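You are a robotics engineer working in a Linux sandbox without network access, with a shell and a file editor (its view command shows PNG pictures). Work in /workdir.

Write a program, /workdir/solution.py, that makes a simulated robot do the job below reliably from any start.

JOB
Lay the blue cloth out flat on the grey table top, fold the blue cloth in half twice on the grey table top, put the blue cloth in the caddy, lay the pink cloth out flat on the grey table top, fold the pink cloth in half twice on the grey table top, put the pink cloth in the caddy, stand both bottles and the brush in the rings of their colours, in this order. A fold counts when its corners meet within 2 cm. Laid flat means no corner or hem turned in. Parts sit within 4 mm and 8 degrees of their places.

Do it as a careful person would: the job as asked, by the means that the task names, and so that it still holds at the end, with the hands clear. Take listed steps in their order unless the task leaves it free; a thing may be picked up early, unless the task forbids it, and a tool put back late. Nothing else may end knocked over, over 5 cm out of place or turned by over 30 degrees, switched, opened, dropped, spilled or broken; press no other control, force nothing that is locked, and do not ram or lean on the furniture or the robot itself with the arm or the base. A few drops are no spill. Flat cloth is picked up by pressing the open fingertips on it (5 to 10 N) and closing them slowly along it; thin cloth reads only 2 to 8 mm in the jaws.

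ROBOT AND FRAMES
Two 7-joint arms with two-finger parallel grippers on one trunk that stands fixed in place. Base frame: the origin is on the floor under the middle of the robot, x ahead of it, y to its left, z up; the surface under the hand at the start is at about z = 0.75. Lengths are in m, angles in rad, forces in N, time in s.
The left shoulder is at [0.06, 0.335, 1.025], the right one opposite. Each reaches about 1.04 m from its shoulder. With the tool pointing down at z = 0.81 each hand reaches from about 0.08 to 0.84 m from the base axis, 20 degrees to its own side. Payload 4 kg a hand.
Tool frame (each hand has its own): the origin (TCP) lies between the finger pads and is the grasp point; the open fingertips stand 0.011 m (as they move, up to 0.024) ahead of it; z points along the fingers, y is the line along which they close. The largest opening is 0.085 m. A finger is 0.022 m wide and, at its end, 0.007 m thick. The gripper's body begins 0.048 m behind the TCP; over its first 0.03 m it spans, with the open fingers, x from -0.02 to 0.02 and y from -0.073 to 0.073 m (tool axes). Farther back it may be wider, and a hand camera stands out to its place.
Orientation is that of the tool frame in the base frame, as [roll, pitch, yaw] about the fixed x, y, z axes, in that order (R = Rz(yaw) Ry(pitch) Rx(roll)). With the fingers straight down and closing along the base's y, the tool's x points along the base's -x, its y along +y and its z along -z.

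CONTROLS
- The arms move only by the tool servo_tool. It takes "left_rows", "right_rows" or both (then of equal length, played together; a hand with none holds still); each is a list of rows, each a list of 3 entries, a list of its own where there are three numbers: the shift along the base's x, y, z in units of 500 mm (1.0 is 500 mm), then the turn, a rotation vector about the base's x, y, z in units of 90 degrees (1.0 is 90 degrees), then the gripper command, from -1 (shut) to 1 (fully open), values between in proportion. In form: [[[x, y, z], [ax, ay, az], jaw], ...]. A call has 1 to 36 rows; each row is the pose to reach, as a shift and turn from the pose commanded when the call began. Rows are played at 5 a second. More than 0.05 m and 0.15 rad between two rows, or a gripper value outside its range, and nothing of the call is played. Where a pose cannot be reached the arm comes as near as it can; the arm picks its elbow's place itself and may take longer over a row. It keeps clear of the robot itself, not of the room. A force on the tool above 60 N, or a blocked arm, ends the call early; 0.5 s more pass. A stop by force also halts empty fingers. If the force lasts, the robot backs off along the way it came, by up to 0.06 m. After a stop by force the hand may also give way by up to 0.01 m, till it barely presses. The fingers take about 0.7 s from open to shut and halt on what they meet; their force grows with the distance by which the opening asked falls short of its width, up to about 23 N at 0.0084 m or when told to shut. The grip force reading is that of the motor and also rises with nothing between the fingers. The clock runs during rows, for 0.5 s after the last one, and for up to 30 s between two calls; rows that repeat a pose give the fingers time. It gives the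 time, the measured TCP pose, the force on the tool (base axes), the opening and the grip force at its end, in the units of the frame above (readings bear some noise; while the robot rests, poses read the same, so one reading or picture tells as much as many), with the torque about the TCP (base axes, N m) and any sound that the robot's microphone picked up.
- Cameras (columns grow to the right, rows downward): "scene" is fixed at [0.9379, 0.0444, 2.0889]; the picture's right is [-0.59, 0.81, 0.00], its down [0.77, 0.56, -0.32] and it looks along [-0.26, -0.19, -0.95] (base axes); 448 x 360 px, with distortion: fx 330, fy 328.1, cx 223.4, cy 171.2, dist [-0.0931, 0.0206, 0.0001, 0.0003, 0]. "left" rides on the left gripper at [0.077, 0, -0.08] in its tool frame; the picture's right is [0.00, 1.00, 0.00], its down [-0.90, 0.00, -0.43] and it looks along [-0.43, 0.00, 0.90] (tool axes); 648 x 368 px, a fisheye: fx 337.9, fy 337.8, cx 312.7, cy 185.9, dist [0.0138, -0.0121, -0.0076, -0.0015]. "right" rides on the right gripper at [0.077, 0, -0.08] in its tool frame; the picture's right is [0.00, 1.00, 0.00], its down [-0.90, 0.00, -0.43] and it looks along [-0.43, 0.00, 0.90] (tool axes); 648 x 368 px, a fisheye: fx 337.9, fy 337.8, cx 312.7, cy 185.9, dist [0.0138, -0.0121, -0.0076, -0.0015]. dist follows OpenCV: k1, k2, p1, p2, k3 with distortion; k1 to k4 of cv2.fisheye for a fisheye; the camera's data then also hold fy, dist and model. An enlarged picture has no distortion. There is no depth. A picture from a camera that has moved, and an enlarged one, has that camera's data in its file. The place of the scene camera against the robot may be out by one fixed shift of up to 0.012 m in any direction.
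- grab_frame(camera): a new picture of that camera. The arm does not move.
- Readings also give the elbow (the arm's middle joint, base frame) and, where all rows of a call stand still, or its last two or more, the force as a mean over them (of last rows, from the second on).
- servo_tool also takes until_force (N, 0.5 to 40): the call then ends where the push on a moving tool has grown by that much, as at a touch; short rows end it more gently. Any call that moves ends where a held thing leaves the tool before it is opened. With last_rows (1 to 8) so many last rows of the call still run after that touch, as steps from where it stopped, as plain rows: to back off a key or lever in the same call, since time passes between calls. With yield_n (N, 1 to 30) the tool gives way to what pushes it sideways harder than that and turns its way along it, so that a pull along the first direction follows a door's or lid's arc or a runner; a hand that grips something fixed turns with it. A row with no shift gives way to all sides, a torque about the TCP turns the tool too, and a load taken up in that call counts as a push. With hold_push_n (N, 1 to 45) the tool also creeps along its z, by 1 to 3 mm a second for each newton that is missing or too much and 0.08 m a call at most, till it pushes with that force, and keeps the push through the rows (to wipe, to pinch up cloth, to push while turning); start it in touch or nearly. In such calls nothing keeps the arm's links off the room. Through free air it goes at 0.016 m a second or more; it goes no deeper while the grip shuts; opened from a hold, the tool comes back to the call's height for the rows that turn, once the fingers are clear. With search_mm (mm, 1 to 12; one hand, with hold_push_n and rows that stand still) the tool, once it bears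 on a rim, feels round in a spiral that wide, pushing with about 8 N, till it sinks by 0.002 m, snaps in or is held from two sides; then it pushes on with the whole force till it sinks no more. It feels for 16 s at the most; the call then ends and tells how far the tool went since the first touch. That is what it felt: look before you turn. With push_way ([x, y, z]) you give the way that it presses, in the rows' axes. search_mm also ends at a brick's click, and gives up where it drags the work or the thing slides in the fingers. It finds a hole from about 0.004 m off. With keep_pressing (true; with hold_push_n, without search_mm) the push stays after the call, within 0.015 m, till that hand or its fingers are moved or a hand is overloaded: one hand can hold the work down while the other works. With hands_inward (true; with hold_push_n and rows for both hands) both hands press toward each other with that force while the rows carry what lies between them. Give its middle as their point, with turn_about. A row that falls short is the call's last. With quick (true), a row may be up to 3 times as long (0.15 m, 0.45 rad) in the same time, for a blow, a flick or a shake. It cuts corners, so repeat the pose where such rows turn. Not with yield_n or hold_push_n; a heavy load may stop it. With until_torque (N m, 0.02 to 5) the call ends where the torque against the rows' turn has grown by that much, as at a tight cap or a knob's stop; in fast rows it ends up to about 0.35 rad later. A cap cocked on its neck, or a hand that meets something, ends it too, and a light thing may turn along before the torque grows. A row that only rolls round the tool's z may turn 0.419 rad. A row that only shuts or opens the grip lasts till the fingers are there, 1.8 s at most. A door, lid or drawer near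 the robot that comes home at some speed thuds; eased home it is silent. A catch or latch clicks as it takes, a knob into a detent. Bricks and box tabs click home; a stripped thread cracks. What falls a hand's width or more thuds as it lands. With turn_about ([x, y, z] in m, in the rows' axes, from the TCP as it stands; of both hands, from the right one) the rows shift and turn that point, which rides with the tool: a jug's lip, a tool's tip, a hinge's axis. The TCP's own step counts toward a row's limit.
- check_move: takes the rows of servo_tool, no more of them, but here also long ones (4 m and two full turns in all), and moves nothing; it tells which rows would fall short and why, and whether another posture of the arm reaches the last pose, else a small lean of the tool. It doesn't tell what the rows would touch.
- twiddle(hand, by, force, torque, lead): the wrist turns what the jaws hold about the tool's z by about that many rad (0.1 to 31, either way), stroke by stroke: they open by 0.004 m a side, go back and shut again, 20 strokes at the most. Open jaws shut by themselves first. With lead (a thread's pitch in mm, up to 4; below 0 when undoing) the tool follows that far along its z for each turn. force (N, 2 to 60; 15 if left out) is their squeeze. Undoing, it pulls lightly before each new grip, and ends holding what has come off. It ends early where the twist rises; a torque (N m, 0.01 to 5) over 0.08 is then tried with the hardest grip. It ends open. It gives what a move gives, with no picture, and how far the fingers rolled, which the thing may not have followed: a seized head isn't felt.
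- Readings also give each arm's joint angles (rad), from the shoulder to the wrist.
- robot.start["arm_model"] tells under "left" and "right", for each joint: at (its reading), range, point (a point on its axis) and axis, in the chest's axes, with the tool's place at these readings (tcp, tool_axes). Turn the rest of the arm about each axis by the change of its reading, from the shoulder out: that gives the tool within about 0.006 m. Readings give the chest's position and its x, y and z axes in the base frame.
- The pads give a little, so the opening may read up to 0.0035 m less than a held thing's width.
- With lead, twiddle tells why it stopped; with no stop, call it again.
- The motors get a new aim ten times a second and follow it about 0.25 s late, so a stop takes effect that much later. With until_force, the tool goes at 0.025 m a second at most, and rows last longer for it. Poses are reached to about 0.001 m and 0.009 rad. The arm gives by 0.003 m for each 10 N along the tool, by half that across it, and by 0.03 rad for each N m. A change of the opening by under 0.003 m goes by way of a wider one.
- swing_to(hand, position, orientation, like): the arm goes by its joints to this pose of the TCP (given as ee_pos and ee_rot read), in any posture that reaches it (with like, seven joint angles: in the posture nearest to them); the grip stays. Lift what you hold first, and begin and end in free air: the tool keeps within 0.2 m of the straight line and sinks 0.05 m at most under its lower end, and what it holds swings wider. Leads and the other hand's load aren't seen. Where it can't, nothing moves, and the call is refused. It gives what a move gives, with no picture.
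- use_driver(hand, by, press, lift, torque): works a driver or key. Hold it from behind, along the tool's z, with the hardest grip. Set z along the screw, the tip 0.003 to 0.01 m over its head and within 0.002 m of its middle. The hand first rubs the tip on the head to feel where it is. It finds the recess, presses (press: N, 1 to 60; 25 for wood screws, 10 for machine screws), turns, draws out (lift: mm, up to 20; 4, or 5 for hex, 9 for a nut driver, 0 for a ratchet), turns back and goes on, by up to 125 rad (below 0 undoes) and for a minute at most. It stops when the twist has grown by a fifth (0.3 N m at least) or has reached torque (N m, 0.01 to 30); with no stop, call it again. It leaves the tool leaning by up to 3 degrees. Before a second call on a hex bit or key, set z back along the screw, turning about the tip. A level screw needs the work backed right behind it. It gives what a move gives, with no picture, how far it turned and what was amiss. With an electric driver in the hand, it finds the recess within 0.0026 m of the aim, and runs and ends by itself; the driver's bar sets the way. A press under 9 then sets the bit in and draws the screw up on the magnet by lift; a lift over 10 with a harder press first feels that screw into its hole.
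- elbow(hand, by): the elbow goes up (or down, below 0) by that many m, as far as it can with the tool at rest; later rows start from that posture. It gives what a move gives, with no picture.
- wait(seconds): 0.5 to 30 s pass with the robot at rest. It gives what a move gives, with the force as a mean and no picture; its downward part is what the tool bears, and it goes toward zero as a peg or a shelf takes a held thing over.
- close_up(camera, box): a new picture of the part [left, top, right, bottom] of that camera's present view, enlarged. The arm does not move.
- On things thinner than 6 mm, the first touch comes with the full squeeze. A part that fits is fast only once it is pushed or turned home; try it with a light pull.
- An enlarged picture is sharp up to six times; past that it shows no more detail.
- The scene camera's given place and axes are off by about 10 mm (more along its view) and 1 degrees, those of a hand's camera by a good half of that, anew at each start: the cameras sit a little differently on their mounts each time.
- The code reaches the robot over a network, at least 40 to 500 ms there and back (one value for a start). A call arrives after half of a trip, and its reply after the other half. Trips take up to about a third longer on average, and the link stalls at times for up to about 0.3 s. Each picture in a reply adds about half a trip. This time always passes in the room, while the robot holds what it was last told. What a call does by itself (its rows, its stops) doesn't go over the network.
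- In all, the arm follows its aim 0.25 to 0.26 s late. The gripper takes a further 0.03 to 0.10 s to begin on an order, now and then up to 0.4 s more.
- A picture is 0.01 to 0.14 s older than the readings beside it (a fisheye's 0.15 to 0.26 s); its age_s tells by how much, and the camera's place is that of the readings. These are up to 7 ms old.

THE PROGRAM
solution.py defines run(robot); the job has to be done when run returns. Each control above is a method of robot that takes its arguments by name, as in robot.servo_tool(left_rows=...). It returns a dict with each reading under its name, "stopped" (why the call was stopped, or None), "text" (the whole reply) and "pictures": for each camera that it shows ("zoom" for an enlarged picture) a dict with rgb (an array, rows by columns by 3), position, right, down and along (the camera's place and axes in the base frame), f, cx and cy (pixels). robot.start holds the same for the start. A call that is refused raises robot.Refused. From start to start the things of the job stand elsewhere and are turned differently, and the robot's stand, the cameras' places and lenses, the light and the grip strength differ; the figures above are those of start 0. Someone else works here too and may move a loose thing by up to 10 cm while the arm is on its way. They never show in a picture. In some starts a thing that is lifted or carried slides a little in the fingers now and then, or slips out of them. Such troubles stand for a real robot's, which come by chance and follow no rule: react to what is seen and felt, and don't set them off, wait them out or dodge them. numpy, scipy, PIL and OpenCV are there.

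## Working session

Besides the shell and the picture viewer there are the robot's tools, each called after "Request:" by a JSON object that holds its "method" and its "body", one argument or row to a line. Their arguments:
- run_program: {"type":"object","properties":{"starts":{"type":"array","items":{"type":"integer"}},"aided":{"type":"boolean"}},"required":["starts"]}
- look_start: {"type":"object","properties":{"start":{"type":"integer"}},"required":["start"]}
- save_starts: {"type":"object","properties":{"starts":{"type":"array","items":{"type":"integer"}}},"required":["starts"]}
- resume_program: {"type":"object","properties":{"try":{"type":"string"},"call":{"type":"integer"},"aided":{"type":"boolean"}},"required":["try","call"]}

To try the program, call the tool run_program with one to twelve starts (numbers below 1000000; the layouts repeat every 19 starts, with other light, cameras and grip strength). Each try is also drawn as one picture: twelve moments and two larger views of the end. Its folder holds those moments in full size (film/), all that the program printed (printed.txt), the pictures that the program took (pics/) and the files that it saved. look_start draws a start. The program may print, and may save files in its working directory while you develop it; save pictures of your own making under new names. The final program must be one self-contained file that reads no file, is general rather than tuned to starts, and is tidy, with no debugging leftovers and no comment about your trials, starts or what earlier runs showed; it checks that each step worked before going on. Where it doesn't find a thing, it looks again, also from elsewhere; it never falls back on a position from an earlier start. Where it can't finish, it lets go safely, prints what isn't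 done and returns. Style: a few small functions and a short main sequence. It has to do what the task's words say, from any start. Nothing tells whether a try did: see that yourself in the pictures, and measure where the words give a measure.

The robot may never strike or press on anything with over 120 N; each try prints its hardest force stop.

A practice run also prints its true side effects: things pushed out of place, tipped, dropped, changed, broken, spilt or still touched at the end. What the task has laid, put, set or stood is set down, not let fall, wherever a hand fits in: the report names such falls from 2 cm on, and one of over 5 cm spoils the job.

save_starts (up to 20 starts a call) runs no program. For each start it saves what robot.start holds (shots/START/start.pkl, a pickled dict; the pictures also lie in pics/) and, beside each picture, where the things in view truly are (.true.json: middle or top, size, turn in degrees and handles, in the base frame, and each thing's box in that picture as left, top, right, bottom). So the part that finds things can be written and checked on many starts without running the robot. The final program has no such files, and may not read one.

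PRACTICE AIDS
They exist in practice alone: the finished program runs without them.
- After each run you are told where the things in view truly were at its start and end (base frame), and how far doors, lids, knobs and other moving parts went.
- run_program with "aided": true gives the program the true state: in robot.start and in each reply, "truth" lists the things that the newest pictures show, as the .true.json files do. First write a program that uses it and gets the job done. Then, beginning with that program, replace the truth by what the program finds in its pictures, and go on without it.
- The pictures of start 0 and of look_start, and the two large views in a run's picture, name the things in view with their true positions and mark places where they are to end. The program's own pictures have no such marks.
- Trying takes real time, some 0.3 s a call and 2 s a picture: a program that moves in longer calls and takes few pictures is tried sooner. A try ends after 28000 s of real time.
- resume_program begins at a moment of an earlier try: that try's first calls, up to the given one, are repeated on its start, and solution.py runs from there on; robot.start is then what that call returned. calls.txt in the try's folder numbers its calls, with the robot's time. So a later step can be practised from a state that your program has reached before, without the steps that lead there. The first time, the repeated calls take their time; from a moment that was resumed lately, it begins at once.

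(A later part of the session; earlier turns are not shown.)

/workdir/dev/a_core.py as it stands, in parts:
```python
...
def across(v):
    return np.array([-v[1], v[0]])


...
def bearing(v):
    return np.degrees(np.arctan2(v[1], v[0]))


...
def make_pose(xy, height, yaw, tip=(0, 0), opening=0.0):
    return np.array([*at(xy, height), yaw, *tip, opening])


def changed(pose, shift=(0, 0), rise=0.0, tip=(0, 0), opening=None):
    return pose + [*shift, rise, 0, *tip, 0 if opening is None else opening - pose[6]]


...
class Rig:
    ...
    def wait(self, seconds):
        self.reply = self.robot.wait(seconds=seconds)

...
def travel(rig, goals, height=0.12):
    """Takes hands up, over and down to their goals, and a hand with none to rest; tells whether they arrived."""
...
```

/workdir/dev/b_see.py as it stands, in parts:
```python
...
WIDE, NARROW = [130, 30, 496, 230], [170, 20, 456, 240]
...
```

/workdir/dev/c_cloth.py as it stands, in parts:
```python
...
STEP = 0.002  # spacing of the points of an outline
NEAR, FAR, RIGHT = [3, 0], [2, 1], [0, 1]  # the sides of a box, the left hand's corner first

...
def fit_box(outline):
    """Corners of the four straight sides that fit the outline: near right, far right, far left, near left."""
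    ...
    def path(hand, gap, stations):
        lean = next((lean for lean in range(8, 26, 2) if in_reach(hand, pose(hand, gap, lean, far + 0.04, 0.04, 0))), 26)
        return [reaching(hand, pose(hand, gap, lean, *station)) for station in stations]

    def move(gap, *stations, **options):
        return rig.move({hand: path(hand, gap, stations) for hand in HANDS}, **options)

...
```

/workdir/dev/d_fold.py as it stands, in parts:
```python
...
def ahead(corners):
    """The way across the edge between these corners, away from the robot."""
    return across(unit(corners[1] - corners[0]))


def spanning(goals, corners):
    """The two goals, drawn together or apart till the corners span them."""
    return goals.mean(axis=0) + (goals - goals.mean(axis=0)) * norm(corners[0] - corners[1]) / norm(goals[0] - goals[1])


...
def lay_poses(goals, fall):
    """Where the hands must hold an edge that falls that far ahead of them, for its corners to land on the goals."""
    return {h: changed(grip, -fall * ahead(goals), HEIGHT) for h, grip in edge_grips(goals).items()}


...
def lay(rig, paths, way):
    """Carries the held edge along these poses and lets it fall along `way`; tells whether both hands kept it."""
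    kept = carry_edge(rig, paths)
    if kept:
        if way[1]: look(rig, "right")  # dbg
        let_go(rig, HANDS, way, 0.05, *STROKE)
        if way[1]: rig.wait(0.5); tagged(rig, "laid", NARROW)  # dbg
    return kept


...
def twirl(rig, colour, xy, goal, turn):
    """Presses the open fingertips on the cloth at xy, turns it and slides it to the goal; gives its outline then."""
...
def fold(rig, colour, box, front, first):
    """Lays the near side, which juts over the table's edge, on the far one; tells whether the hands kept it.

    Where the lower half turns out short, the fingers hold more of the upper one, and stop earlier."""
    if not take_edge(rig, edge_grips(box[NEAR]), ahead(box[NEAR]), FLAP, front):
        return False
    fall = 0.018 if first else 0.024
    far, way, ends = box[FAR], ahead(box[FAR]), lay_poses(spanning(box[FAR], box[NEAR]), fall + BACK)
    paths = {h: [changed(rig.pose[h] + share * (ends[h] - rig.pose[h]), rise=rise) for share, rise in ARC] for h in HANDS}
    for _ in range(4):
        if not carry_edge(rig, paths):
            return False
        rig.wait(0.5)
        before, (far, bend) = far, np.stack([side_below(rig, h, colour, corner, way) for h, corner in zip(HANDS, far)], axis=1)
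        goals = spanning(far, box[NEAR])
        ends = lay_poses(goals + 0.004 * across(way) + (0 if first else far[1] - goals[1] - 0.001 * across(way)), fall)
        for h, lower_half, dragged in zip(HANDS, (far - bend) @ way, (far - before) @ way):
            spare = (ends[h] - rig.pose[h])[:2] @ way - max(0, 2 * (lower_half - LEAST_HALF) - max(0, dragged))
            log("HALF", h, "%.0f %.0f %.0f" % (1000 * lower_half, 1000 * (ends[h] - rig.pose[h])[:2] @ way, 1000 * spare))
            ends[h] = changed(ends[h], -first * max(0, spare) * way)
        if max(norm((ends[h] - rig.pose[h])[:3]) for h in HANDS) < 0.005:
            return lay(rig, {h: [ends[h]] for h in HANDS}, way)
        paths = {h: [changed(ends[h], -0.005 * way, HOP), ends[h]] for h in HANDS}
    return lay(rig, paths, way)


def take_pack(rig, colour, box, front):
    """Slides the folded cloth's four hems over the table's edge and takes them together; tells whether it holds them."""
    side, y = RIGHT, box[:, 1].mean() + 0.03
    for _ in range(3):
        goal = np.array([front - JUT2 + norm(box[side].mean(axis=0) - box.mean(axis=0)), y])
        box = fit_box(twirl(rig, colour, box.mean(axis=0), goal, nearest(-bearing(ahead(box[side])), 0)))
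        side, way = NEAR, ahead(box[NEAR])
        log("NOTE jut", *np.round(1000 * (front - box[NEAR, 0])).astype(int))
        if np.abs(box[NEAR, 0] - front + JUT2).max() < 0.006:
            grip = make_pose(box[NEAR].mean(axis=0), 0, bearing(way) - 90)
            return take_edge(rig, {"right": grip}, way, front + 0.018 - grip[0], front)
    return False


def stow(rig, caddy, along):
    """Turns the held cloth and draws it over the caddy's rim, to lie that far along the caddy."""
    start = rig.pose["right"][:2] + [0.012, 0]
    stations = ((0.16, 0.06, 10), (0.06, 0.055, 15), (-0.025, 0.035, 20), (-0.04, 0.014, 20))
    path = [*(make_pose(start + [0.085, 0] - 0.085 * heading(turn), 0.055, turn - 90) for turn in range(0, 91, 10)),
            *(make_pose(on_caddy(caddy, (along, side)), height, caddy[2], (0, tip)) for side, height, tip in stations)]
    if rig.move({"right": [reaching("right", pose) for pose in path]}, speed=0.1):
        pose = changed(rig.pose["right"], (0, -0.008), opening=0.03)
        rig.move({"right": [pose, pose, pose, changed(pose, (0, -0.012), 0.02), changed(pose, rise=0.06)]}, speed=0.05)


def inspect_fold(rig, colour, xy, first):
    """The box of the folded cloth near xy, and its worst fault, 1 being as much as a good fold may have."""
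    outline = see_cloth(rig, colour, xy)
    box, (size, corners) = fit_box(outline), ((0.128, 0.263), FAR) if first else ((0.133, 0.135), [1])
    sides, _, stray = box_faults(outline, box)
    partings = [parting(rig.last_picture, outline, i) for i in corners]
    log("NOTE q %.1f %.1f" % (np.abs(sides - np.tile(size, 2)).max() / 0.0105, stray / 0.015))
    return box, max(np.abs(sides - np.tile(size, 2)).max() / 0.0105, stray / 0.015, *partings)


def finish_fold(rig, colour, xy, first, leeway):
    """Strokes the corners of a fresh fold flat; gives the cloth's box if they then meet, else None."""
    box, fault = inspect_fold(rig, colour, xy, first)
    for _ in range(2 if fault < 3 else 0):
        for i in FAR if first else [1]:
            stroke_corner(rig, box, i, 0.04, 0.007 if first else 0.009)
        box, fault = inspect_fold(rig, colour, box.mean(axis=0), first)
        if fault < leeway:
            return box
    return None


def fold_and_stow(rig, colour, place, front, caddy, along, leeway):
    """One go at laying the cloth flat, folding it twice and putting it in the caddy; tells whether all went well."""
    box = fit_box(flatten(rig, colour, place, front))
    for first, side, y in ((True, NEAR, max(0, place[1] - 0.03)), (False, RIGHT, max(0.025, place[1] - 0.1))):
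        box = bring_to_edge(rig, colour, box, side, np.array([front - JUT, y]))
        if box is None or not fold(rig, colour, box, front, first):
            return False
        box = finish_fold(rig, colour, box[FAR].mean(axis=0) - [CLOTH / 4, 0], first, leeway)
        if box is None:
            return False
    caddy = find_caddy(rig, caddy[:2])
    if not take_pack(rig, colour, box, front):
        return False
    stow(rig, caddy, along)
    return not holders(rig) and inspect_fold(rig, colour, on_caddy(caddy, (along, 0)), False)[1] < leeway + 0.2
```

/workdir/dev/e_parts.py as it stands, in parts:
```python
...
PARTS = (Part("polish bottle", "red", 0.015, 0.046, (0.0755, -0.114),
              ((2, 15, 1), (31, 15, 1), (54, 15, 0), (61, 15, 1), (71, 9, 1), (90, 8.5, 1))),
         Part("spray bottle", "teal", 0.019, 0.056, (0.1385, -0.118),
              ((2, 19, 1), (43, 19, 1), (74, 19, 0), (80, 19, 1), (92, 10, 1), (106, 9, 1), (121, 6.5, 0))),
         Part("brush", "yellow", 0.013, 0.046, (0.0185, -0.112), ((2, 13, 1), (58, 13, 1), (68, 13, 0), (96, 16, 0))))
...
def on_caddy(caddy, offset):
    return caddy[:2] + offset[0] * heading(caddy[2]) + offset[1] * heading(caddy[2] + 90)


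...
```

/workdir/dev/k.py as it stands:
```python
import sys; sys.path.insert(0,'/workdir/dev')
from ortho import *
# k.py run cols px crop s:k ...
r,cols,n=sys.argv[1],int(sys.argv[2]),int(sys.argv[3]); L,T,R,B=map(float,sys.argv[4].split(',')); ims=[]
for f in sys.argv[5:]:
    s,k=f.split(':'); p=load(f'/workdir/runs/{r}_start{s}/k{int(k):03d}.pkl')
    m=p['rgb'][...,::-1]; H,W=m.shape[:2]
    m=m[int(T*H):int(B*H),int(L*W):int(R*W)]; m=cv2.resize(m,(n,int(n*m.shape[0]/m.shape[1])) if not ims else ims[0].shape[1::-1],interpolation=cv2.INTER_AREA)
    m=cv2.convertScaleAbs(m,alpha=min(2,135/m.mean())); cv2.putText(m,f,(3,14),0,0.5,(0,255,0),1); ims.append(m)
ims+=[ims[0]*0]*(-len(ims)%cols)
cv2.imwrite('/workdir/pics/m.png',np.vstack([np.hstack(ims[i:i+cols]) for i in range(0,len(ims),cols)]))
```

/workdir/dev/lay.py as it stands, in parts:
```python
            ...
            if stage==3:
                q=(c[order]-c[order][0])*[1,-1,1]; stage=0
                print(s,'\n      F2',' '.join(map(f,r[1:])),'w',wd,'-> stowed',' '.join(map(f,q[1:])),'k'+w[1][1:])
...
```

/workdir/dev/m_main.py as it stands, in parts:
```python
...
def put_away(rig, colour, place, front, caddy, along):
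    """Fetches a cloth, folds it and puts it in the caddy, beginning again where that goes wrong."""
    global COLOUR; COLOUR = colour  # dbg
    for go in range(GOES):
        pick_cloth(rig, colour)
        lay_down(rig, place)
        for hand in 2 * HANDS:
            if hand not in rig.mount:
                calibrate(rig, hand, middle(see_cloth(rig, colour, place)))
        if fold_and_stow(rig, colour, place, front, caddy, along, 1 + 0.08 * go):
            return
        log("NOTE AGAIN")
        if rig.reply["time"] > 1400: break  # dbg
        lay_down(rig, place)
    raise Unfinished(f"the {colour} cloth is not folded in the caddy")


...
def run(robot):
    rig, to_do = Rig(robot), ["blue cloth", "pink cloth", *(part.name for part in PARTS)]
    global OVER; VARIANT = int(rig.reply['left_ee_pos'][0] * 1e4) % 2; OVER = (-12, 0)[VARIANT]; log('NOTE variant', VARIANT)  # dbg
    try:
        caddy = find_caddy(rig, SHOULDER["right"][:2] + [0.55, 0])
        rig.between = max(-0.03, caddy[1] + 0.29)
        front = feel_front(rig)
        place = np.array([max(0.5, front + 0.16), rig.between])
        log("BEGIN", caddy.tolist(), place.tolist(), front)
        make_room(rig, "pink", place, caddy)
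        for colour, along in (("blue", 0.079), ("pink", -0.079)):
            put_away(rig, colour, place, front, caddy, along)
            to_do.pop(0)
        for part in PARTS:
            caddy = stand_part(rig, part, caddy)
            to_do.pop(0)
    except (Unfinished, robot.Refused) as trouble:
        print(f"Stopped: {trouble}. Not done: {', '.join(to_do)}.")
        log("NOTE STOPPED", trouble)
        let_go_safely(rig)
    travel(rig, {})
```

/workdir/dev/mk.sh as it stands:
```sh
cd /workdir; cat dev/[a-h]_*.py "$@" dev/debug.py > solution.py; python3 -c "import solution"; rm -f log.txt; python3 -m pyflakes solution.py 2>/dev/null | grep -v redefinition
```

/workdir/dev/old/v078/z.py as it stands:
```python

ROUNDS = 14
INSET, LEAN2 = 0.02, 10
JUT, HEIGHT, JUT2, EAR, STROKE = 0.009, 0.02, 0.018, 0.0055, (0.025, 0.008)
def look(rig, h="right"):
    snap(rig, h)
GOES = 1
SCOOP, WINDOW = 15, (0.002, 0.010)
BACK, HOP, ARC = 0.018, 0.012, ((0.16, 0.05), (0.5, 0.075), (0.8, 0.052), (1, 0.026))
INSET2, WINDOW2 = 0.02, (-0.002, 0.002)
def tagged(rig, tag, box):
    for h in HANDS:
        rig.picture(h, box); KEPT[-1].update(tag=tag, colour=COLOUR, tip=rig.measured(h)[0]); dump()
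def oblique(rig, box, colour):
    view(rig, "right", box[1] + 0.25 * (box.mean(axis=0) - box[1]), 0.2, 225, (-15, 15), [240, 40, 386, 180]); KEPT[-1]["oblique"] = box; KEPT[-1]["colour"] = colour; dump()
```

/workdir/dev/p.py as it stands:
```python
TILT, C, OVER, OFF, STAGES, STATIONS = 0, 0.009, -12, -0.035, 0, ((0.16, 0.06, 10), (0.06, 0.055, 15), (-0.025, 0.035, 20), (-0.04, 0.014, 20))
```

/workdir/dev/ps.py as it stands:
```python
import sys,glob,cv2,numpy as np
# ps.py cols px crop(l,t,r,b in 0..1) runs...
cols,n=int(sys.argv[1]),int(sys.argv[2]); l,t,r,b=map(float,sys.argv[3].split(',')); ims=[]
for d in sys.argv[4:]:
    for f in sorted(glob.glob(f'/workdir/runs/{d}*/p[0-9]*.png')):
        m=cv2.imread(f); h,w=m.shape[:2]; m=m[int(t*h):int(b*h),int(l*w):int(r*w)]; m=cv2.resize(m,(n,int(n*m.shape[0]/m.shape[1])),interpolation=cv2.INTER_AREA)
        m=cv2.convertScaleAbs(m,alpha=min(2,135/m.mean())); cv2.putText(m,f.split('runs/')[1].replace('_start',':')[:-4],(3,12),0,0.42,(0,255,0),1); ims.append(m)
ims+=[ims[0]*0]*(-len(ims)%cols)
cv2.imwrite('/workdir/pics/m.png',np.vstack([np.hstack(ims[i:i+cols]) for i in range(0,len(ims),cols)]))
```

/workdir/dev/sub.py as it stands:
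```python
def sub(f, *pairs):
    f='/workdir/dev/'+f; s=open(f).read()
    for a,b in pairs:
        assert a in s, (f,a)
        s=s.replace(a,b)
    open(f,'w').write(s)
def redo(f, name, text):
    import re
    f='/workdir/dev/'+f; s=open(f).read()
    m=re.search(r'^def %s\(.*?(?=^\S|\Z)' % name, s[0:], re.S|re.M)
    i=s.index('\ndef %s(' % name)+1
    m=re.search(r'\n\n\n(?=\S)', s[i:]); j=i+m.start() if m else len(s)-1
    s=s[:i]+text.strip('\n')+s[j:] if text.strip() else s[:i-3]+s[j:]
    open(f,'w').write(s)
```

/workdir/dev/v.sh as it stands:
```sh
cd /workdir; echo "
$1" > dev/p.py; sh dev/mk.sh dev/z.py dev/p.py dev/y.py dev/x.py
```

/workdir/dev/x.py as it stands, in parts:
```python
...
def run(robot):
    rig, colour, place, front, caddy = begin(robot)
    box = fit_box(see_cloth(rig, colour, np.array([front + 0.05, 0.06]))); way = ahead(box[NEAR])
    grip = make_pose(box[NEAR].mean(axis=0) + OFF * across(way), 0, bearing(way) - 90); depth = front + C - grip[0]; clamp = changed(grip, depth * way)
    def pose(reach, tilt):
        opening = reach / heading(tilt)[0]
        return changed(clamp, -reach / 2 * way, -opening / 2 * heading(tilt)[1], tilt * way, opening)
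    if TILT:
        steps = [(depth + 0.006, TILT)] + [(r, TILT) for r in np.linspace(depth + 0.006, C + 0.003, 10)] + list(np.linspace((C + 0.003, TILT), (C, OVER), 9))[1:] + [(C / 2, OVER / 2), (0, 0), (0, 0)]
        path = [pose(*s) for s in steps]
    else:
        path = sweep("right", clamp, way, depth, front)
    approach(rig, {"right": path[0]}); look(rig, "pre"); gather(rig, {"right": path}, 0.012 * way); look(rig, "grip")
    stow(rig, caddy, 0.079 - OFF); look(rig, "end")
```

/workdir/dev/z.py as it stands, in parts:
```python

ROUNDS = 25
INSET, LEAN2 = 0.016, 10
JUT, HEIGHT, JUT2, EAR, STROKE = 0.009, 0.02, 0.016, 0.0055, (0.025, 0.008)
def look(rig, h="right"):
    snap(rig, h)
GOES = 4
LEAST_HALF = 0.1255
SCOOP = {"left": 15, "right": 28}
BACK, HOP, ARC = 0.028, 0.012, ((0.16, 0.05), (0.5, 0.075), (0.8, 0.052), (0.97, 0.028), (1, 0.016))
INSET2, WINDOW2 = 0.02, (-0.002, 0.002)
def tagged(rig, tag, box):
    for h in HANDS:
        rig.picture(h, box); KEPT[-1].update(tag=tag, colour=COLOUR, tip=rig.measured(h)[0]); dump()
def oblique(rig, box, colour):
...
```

```bash
cd /workdir; python3 - <<'EOF'
import glob,re
last=None
for d in sorted(glob.glob('runs/0*')):
    try: s=open(d+'/solution.py').read()
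    except: continue
    m=re.findall(r'^def (take_pack|stow\w*|grip_pack|pinch_pack)\(.*?\):\n(.*?)\n',s,re.M)
    t=[(a,b.strip()[:150]) for a,b in m]
    if t!=last: print(d[5:],t); last=t
EOF
```

```text
003_start0 []
019_start0 [('stow', '"""Takes the folded cloth by the back of its last fold and lays it in the half of the caddy toward `axis`."""')]
032_start2 [('stow', '"""Takes the folded cloth by the back of its last fold and lays it in the half of the caddy toward `axis`."""'), ('stow2', 'tip = unit(box[1] - box[3]); end = heading(-45)')]
033_start2 [('stow', '"""Takes the folded cloth by the back of its last fold and lays it in the half of the caddy toward `axis`."""'), ('stow2', 'tip = unit(box[1] - box[3]); end = heading(-45)'), ('stow3', 'nr, fr, fl, nl = box')]
036_start13 [('stow', '"""Takes the folded cloth by the back of its last fold and lays it in the half of the caddy toward `axis`."""')]
043_start11 [('stow', '"""Takes the folded cloth by its last fold and draws it over the caddy\'s rim, to lie that far along the caddy."""')]
044_start16 [('stow', '"""Takes the folded cloth by its last fold and draws it over the caddy\'s rim, to lie that far along the caddy."""'), ('stow', 'way = inward(box, (1, 2))')]
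048_start16 [('stow', '"""Takes the folded cloth by its last fold and draws it over the caddy\'s rim, to lie that far along the caddy."""')]
057_start6 []
062_start6 [('stow', '"""Takes the folded cloth by its last fold and draws it over the caddy\'s rim, to lie that far along the caddy."""')]
073_start14 [('take_pack', '"""Slides the folded cloth\'s four hems over the table\'s edge and takes them together; tells whether it holds them."""'), ('stow', '"""Turns the held cloth and draws it over the caddy\'s rim, to lie that far along the caddy."""')]
080_start35 [('take_pack', '"""Slides the folded cloth\'s four hems over the table\'s edge and takes them together; tells whether it holds them."""'), ('stow', '"""Turns the held cloth and draws it over the caddy\'s rim, to lie that far along the caddy."""'), ('stow', 'start = rig.pose["right"][:2] + [0.012, 0]')]
081_start35 [('take_pack', '"""Slides the folded cloth\'s four hems over the table\'s edge and takes them together; tells whether it holds them."""'), ('stow', '"""Turns the held cloth and draws it over the caddy\'s rim, to lie that far along the caddy."""')]
085_start54 [('take_pack', '"""Slides the folded cloth\'s four hems over the table\'s edge and takes them together; tells whether it holds them."""'), ('stow', '"""Turns the held cloth and draws it over the caddy\'s rim, to lie that far along the caddy."""'), ('stow', 'start = rig.pose["right"][:2] + [0.012, 0]')]
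```

```bash
cd /workdir; python3 - <<'EOF'
import sys; sys.path.insert(0,'dev')
from sub import *
sub('x.py',('''    grip = make_pose(box[NEAR]''','''    for turn, jut in TURNS:
        box = fit_box(twirl(rig, colour, box.mean(axis=0), np.array([front - jut + 0.067, box[:, 1].mean()]), turn - bearing(way))); way = ahead(box[NEAR])
    print("jut", front - box[NEAR, 0])
    grip = make_pose(box[NEAR]'''))
EOF
sh dev/v.sh "TURNS, TILT, C, OVER, OFF, STAGES, STATIONS = ((0, -0.04), (90, -0.04), (90, 0.012)), 0, 0.014, -12, 0, 0, ((0.16, 0.06, 10), (0.06, 0.055, 15), (-0.025, 0.035, 20), (-0.04, 0.014, 20))"; python3 dev/ps.py 4 400 0,0,1,1 089 091
```

```text
(no output)
```

Request:
{"method": "resume_program", "body": {
  "try": "084_start54",
  "call": 205,
  "aided": true
}}

```text
start 54: the program ran to its end; ended at 513 s after 35 calls; force stops 0; side effects: none; picture: runs/092_start54/film.png
truly, at the start (base frame, m): blue cloth middle [0.509, 0.434, 0.771], its own corners [[0.515, 0.445, 0.751], [0.514, 0.364, 0.754], [0.488, 0.458, 0.79], [0.587, 0.515, 0.751]], 27% lying open; grey table top top [0.8, 0.1, 0.75], turned 90.0 degrees; caddy top [0.622, -0.165, 0.754], turned -90.0 degrees; pink cloth middle [0.743, 0.467, 0.765], its own corners [[0.669, 0.495, 0.751], [0.732, 0.445, 0.751], [0.868, 0.434, 0.751], [0.806, 0.519, 0.753]], 26% lying open; spray bottle middle [0.497, -0.366, 0.81], turned -149.0 degrees; polish bottle middle [0.756, -0.383, 0.795], turned 154.0 degrees; dusting brush middle [0.595, -0.387, 0.798], turned 62.0 degrees; panel caddy middle [0.622, -0.188, 0.77], turned -90.0 degrees
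truly, at the end (base frame, m): blue cloth middle [0.706, -0.149, 0.757], its own corners [[0.644, -0.089, 0.755], [0.642, -0.084, 0.755], [0.645, -0.082, 0.757], [0.645, -0.085, 0.755]], 26% lying open; grey table top top [0.8, 0.1, 0.75], turned 90.0 degrees; caddy top [0.622, -0.166, 0.754], turned -90.0 degrees; pink cloth middle [0.743, 0.467, 0.765], its own corners [[0.669, 0.495, 0.751], [0.732, 0.445, 0.751], [0.868, 0.434, 0.751], [0.806, 0.519, 0.753]], 26% lying open; spray bottle middle [0.497, -0.366, 0.81], turned -149.0 degrees; polish bottle middle [0.756, -0.383, 0.795], turned 154.0 degrees; dusting brush middle [0.595, -0.387, 0.798], turned 62.0 degrees; panel caddy middle [0.622, -0.189, 0.77], turned -90.0 degrees
jut [0.00738172 0.00790071]
pre -69,-109,-18 -70,-119,-18 -66,-122,-16 -68,-117,-18 0.0313
grip -65,-101,-19 -66,-111,-19 -62,-115,-18 -65,-108,-19 0.0023
s -65,-117,-9 -68,-121,-9 -65,-124,-7 -64,-121,-9 0.0023
end -64,-125,-69 -66,-130,-69 -63,-132,-67 -63,-129,-69 0.0303
```

View /workdir/pics/m.png

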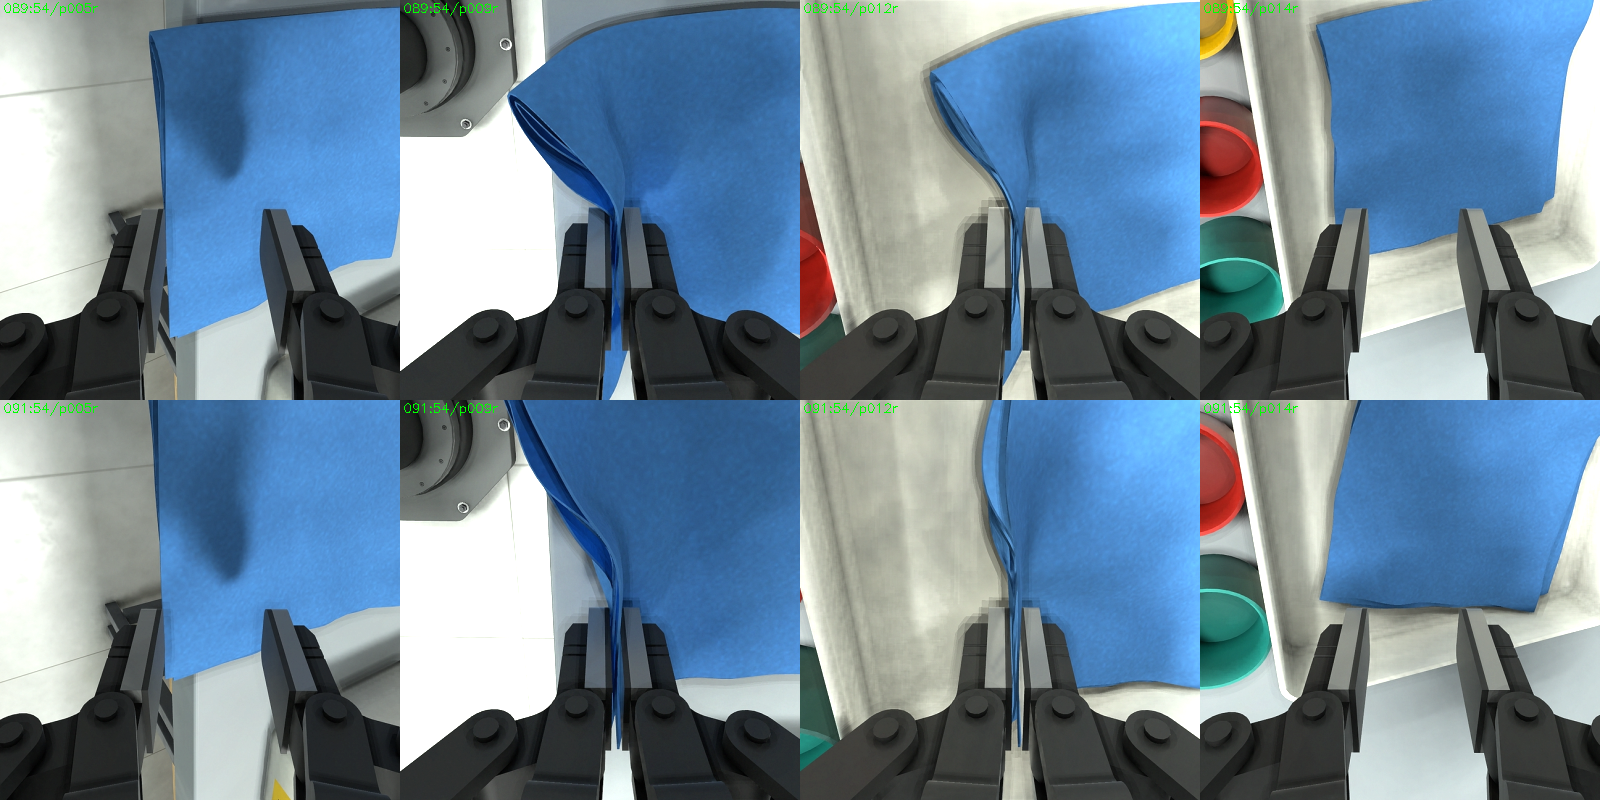

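```bash
cd /workdir; for a in 40:81 40:115 45:99 55:49 55:171 45:146 38:32 53:81 54:65; do s=${a%:*}; k=$(printf %03d ${a#*:}); echo "== $a"; grep -B75 "SEEN k$k" runs/084_start$s/log.txt | grep -E "^(SEEN|WIDTHS|HALF|NOTE jut)| pic |NOTOK" | tac | awk '{print} /NOTE jut/{exit}' | tac | sed 's/^ *#[0-9]* pic \([0-9]*\) \(.\).*/p\1\2/; s/HALF \(.\)[a-z]*/\1/' | cut -c1-200 | tr '\n' ';'; echo; done
```

```text
== 40:81
NOTE jut 2 0 hid -0;WIDTHS [0.0018, 0.0022];p73l;p74r;l 115 26 26;r 119 27 27;p75l;p76r;l 113 12 12;r 118 6 6;p77l;p78r;l 110 4 4;r 135 1 -17;p79l;p80r;p81r;SEEN k081 #378 t=747 pink cover 0.22 [[111, 135, 112, 138], [3, 1, 4, 4], 3] [[0.467, -0.038, 0.769], [0.481, -0.039, 0.777], [0.508, -0.047, 0.751], [0.503, -0.044, 0.751]] 0.21 0.778;
== 40:115
NOTE jut 0 1 hid -1;WIDTHS [0.0022, 0.0021];p107l;p108r;l 137 23 -1;r 143 27 -7;p109l;p110r;l 123 7 7;r 134 6 -6;p111l;p112r;l 121 2 2;r 134 1 -16;p113l;p114r;p115r;SEEN k115 #556 t=1137 pink cover 0.26 [[155, 141, 127, 119], [3, 19, 5, 5], 14] [[0.512, -0.029, 0.752], [0.509, -0.031, 0.761], [0.533, -0.013, 0.753], [0.513, -0.022, 0.758]] 0.25 0.784;
== 45:99
NOTE jut 2 0 hid -1;WIDTHS [0.002, 0.0019];p93l;p94r;l 127 28 27;r 123 25 25;p95l;p96r;l 115 1 1;r 117 -0 -0;p97l;p98r;p99r;SEEN k099 #546 t=1207 pink cover 0.29 [[144, 133, 146, 136], [1, 7, 1, 4], 7] [[0.506, -0.03, 0.752], [0.505, -0.039, 0.752], [0.533, -0.025, 0.752], [0.536, -0.03, 0.751]] 0.28 0.767;
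== 55:49
NOTE jut 2 3 hid 4;WIDTHS [0.0013, 0.0017];p43l;p44r;l 149 33 -9;r 142 29 -3;p45l;p46r;l 140 2 -24;r 127 1 -2;p47l;p48r;p49r;SEEN k049 #222 t=401 blue cover 0.28 [[138, 148, 129, 137], [6, 12, 7, 3], 11] [[0.615, -0.026, 0.762], [0.488, 0.047, 0.767], [0.606, -0.037, 0.751], [0.606, -0.036, 0.764]] 0.27 0.772;
== 55:171
NOTE jut 4 4 hid -1;WIDTHS [0.0022, 0.0025];p165l;p166r;l 141 31 5;r 131 26 14;p167l;p168r;l 138 3 -20;r 122 1 1;p169l;p170r;p171r;SEEN k171 #866 t=1721 pink cover 0.28 [[137, 144, 135, 135], [1, 14, 4, 2], 12] [[0.619, -0.037, 0.752], [0.621, -0.036, 0.751], [0.602, -0.048, 0.751], [0.598, -0.048, 0.751]] 0.27 0.768;
== 45:146
NOTE jut 0 1 hid 0;WIDTHS [0.0017, 0.0022];p136l;p137r;l 134 28 11;r 133 28 13;p138l;p139r;l 131 10 10;r 134 3 -13;p140l;p141r;l 128 7 7;r 132 1 -11;p142l;p143r;l 129 6 3;r 129 1 -5;p144l;p145r;p146r;SEEN k146 #792 t=1770 pink cover 0.28 [[136, 144, 136, 134], [1, 13, 5, 3], 10] [[0.516, -0.044, 0.756], [0.517, -0.043, 0.751], [0.503, -0.052, 0.754], [0.504, -0.051, 0.752]] 0.27 0.766;
== 38:32
NOTE jut -1 1 hid 1;WIDTHS [0.0015, 0.0016];p24l;p25r;l 125 30 30;r 133 26 11;p26l;p27r;l 125 30 30;r 132 11 -2;p28l;p29r;l 125 29 29;r 132 0 -12;p30l;p31r;p32r;SEEN k032 #154 t=337 blue cover 0.52 [[133, 265, 130, 268], [2, 1, 2, 2], 2] [[0.582, 0.118, 0.776], [0.554, -0.129, 0.759], [0.604, -0.135, 0.751], [0.605, 0.127, 0.757]] 0.49 0.776;
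== 53:81
NOTE jut 1 0 hid 0;WIDTHS [0.0017, 0.0015];p71l;p72r;l 137 39 26;r 132 28 16;p73l;p74r;l 138 36 20;r 131 14 2;p75l;p76r;l 137 34 25;r 129 2 -5;p77l;p78r;l 137 34 22;r 129 1 -4;p79l;p80r;p81r;SEEN k081 #424 t=892 pink cover 0.52 [[128, 264, 134, 273], [4, 0, 5, 1], 6] [[0.662, 0.188, 0.751], [0.626, 0.197, 0.763], [0.6, -0.058, 0.756], [0.598, -0.063, 0.757]] 0.51 0.766;
== 54:65
NOTE jut -3 4 hid 6;WIDTHS [0.002, 0.0014];p55l;p56r;l 127 30 29;r 141 28 -3;p57l;p58r;l 130 30 21;r 127 -1 -4;p59l;p60r;l 131 22 12;r 126 0 0;p61l;p62r;l 128 17 17;r 126 0 -1;p63l;p64r;p65r;SEEN k065 #320 t=712 blue cover 0.51 [[131, 262, 128, 268], [3, 1, 4, 1], 9] [[0.655, 0.238, 0.751], [0.654, -0.019, 0.753], [0.654, -0.014, 0.753], [0.633, 0.245, 0.768]] 0.5 0.768;
```

```bash
cd /workdir; python3 dev/k.py 084 5 380 0.15,0,0.85,1 40:72 40:73 40:74 40:77 40:81 40:106 40:107 40:108 40:112 40:115 45:92 45:93 45:94 45:96 45:99 55:164 55:165 55:167 55:168 55:171 45:135 45:136 45:142 45:143 45:146
```

```text
(no output)
```

View /workdir/pics/m.png

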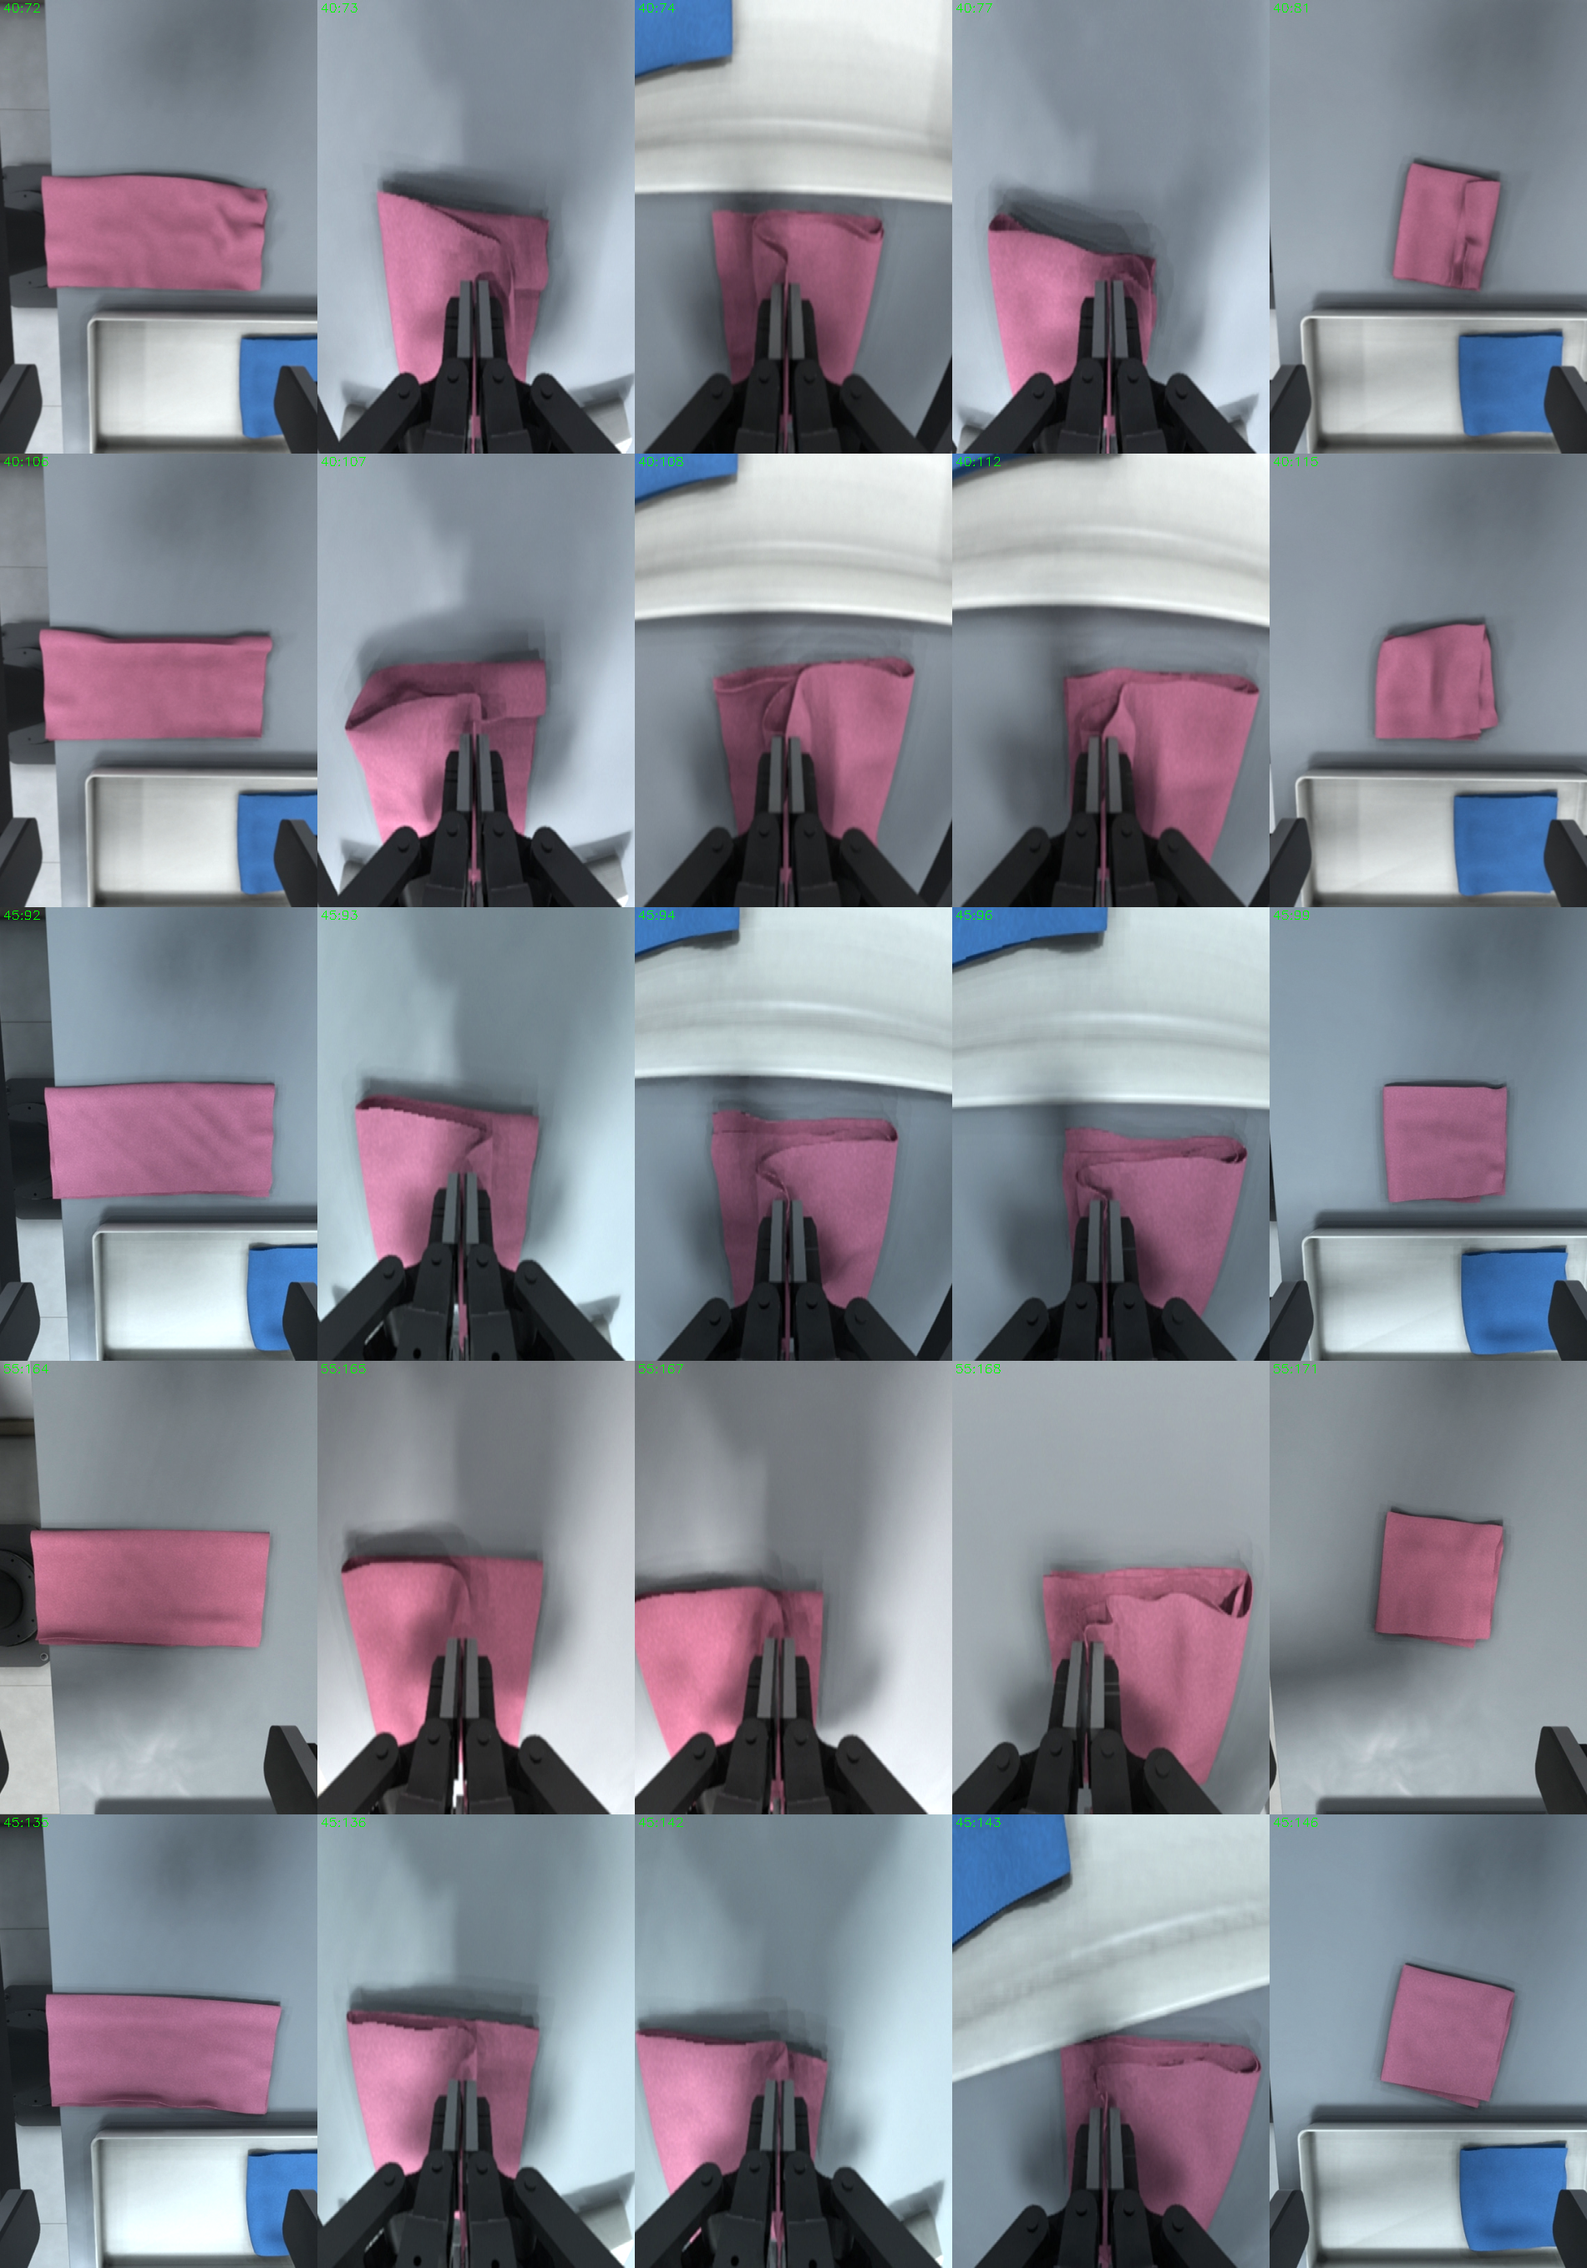

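```bash
cd /workdir; mkdir -p dev/old/v084; cp dev/[a-m]_*.py dev/z.py dev/old/v084/; python3 - <<'EOF'
import sys; sys.path.insert(0,'dev')
from sub import *
sub('d_fold.py',
("ends = lay_poses(goals + 0.004 * across(way) + (0 if first else far[1] - goals[1] - 0.001 * across(way)), fall)","ends = lay_poses(spanning(far, box[NEAR]) + aside * across(way), fall)"),
("        goals = spanning(far, box[NEAR])\n",""),
("    fall = 0.018 if first else 0.024\n","    fall, aside, least = (0.018, 0.004, 0.1245) if first else (0.024, -0.001, 0.118)\n"),
("2 * (lower_half - LEAST_HALF) - max(0, dragged))","2 * (lower_half - least) - max(0, dragged) / 2)"),
("-first * max(0, spare)","-max(0, spare)"),
('''"""Slides the folded cloth's four hems over the table's edge and takes them together; tells whether it holds them."""
    side, y = RIGHT,''','''"""Slides both halves of the first fold over the table's edge and takes them together; tells whether it holds them."""
    side, y = LEFT,'''),
("front + 0.018 - grip[0], front)","max(0.023, front + 0.01 - grip[0]), front)"),
("(-0.025, 0.035, 20), (-0.04, 0.014, 20))","(-0.03, 0.035, 20), (-0.047, 0.014, 20))"),
('''(0, -0.008), opening=0.03)
        rig.move({"right": [pose, pose, pose, changed(pose, (0, -0.012), 0.02)''','''(0, -0.006), opening=0.026)
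        rig.move({"right": [pose, pose, pose, changed(pose, (0, -0.009), 0.02)'''),
("def inspect_fold(rig, colour, xy, first):","def inspect_fold(rig, colour, xy, corners):"),
("    box, (size, corners) = fit_box(outline), ((0.128, 0.263), FAR) if first else ((0.133, 0.135), [1])\n","    box, size = fit_box(outline), (0.128, 0.263) if corners == FAR else (0.133, 0.135)\n"),
("    box, fault = inspect_fold(rig, colour, xy, first)\n","    corners = FAR if first else [1]\n    box, fault = inspect_fold(rig, colour, xy, corners)\n"),
("for i in FAR if first else [1]:","for i in corners:"),
("inspect_fold(rig, colour, box.mean(axis=0), first)","inspect_fold(rig, colour, box.mean(axis=0), corners)"),
("on_caddy(caddy, (along, 0)), False)","on_caddy(caddy, (along, 0)), [3])"),
("        if way[1]: look(rig, \"right\")  # dbg\n",""),
("        if way[1]: rig.wait(0.5); tagged(rig, \"laid\", NARROW)  # dbg\n",""),
)
sub('z.py',("0.009, 0.02, 0.016,","0.009, 0.02, 0.011,"))
EOF
python3 dev/ps.py 4 400 0,0,1,1 092; cat dev/brief.py | head -70
```

```text
import sys,re,glob,numpy as np,itertools
n=sys.argv[1] if len(sys.argv)>1 else sorted(glob.glob('/workdir/runs/*'))[-1].split('/')[-1][:3]
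for d in sorted(glob.glob(f'/workdir/runs/{n}*')):
    out=[];col=None
    for l in open(d+'/log.txt'):
        w=l.split()
        if l.startswith('SEEN'):
            if w[4]!=col: col=w[4]; out.append('\n  '+col+' '+w[3])
            s='%s%s:%s'%(w[1][1:].lstrip('0'),w[2],w[6][2:] if w[6][0]=='0' else '100')
            m=re.findall(r'\[\[.*?\]\]|\[\[.*?\d\]',l[l.index(']',l.index(']',l.index(']')+1)+1):])
            if m:
                c=np.array(eval(m[0])); D=np.linalg.norm(c[:,None]-c[None],axis=2)*1000
                e=min((D[0,1],D[2,3]),(D[1,2],D[0,3]),key=max)
                if D.max()<70: s+='{F2 %.0f/%.0f}'%(D.max(),1000*np.linalg.norm((c[:,None]-c[None])[...,:2],axis=2).max())
                elif max(e)<45: s+='{F1 %.0f,%.0f}'%e
                elif float(w[6])>0.9: s+='{%.0f z%.0f}'%(100*float(w[-2]),(float(w[-1])-.75)*1000)
            out.append(s)
        elif l.startswith('WIDTHS'): out.append('w'+','.join('%.1f'%(1000*x) for x in eval(l[7:])))
        elif 'NOTOK' in l and 'changed by as much' not in l and int(w[13])>20: out.append('!%s %s %s m%s %s'%(w[0],w[3],w[4][0],w[13],l.split('NOTOK')[1].strip()[22:50]))
        elif 'SWING' in l: out.append('S'+w[2][1])
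        elif l.startswith('NOTE') and 'peek' not in l and 'File' not in l and '~~' not in l and '^^' not in l: out.append('('+l[5:90].strip().replace('jut ','j').replace(' hid ','h')+')')
        elif 'SOUND' in l: out.append(l.strip()[:60])
    print(d.split('/')[-1],*out)
```

View /workdir/pics/m.png

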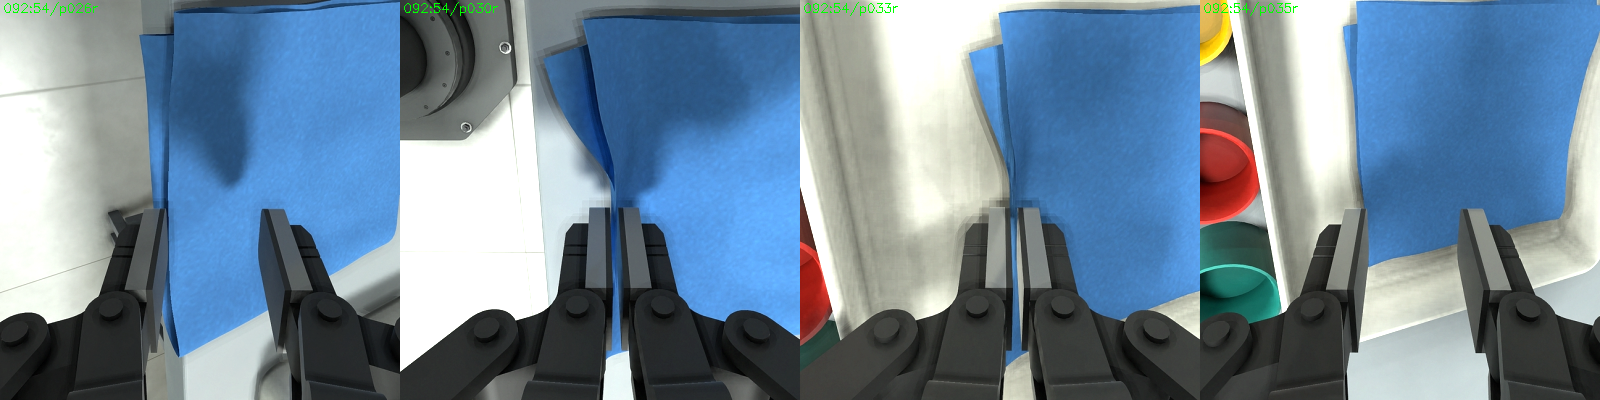

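```bash
cd /workdir; python3 - <<'EOF'
import sys; sys.path.insert(0,'dev')
from sub import *
sub('c_cloth.py',("NEAR, FAR, RIGHT = [3, 0], [2, 1], [0, 1]","NEAR, FAR, RIGHT, LEFT = [3, 0], [2, 1], [0, 1], [2, 3]"))
sub('d_fold.py',("max(0.023, front + 0.01","max(FLAP2, front + 0.01"))
sub('m_main.py',("global OVER; VARIANT = int(rig.reply['left_ee_pos'][0] * 1e4) % 2; OVER = (-12, 0)[VARIANT];","global OVER, FLAP2; VARIANT = int(rig.reply['left_ee_pos'][0] * 1e4) % 4; OVER = (-12, 0)[VARIANT % 2]; FLAP2 = (0.023, 0.028)[VARIANT // 2];"),
('> 1400: break','> 900: break'),
("        for part in PARTS:\n","        return travel(rig, {})  # dbg\n        for part in PARTS:\n"))
sub('lay.py',("q=(c[order]-c[order][0])*[1,-1,1]","q=(c[order]-c[order][0])*([1,-1,1] if int(n[:3])<90 else [-1,1,1])"))
EOF
sh dev/mk.sh dev/z.py dev/m_main.py
```

```text
(no output)
```

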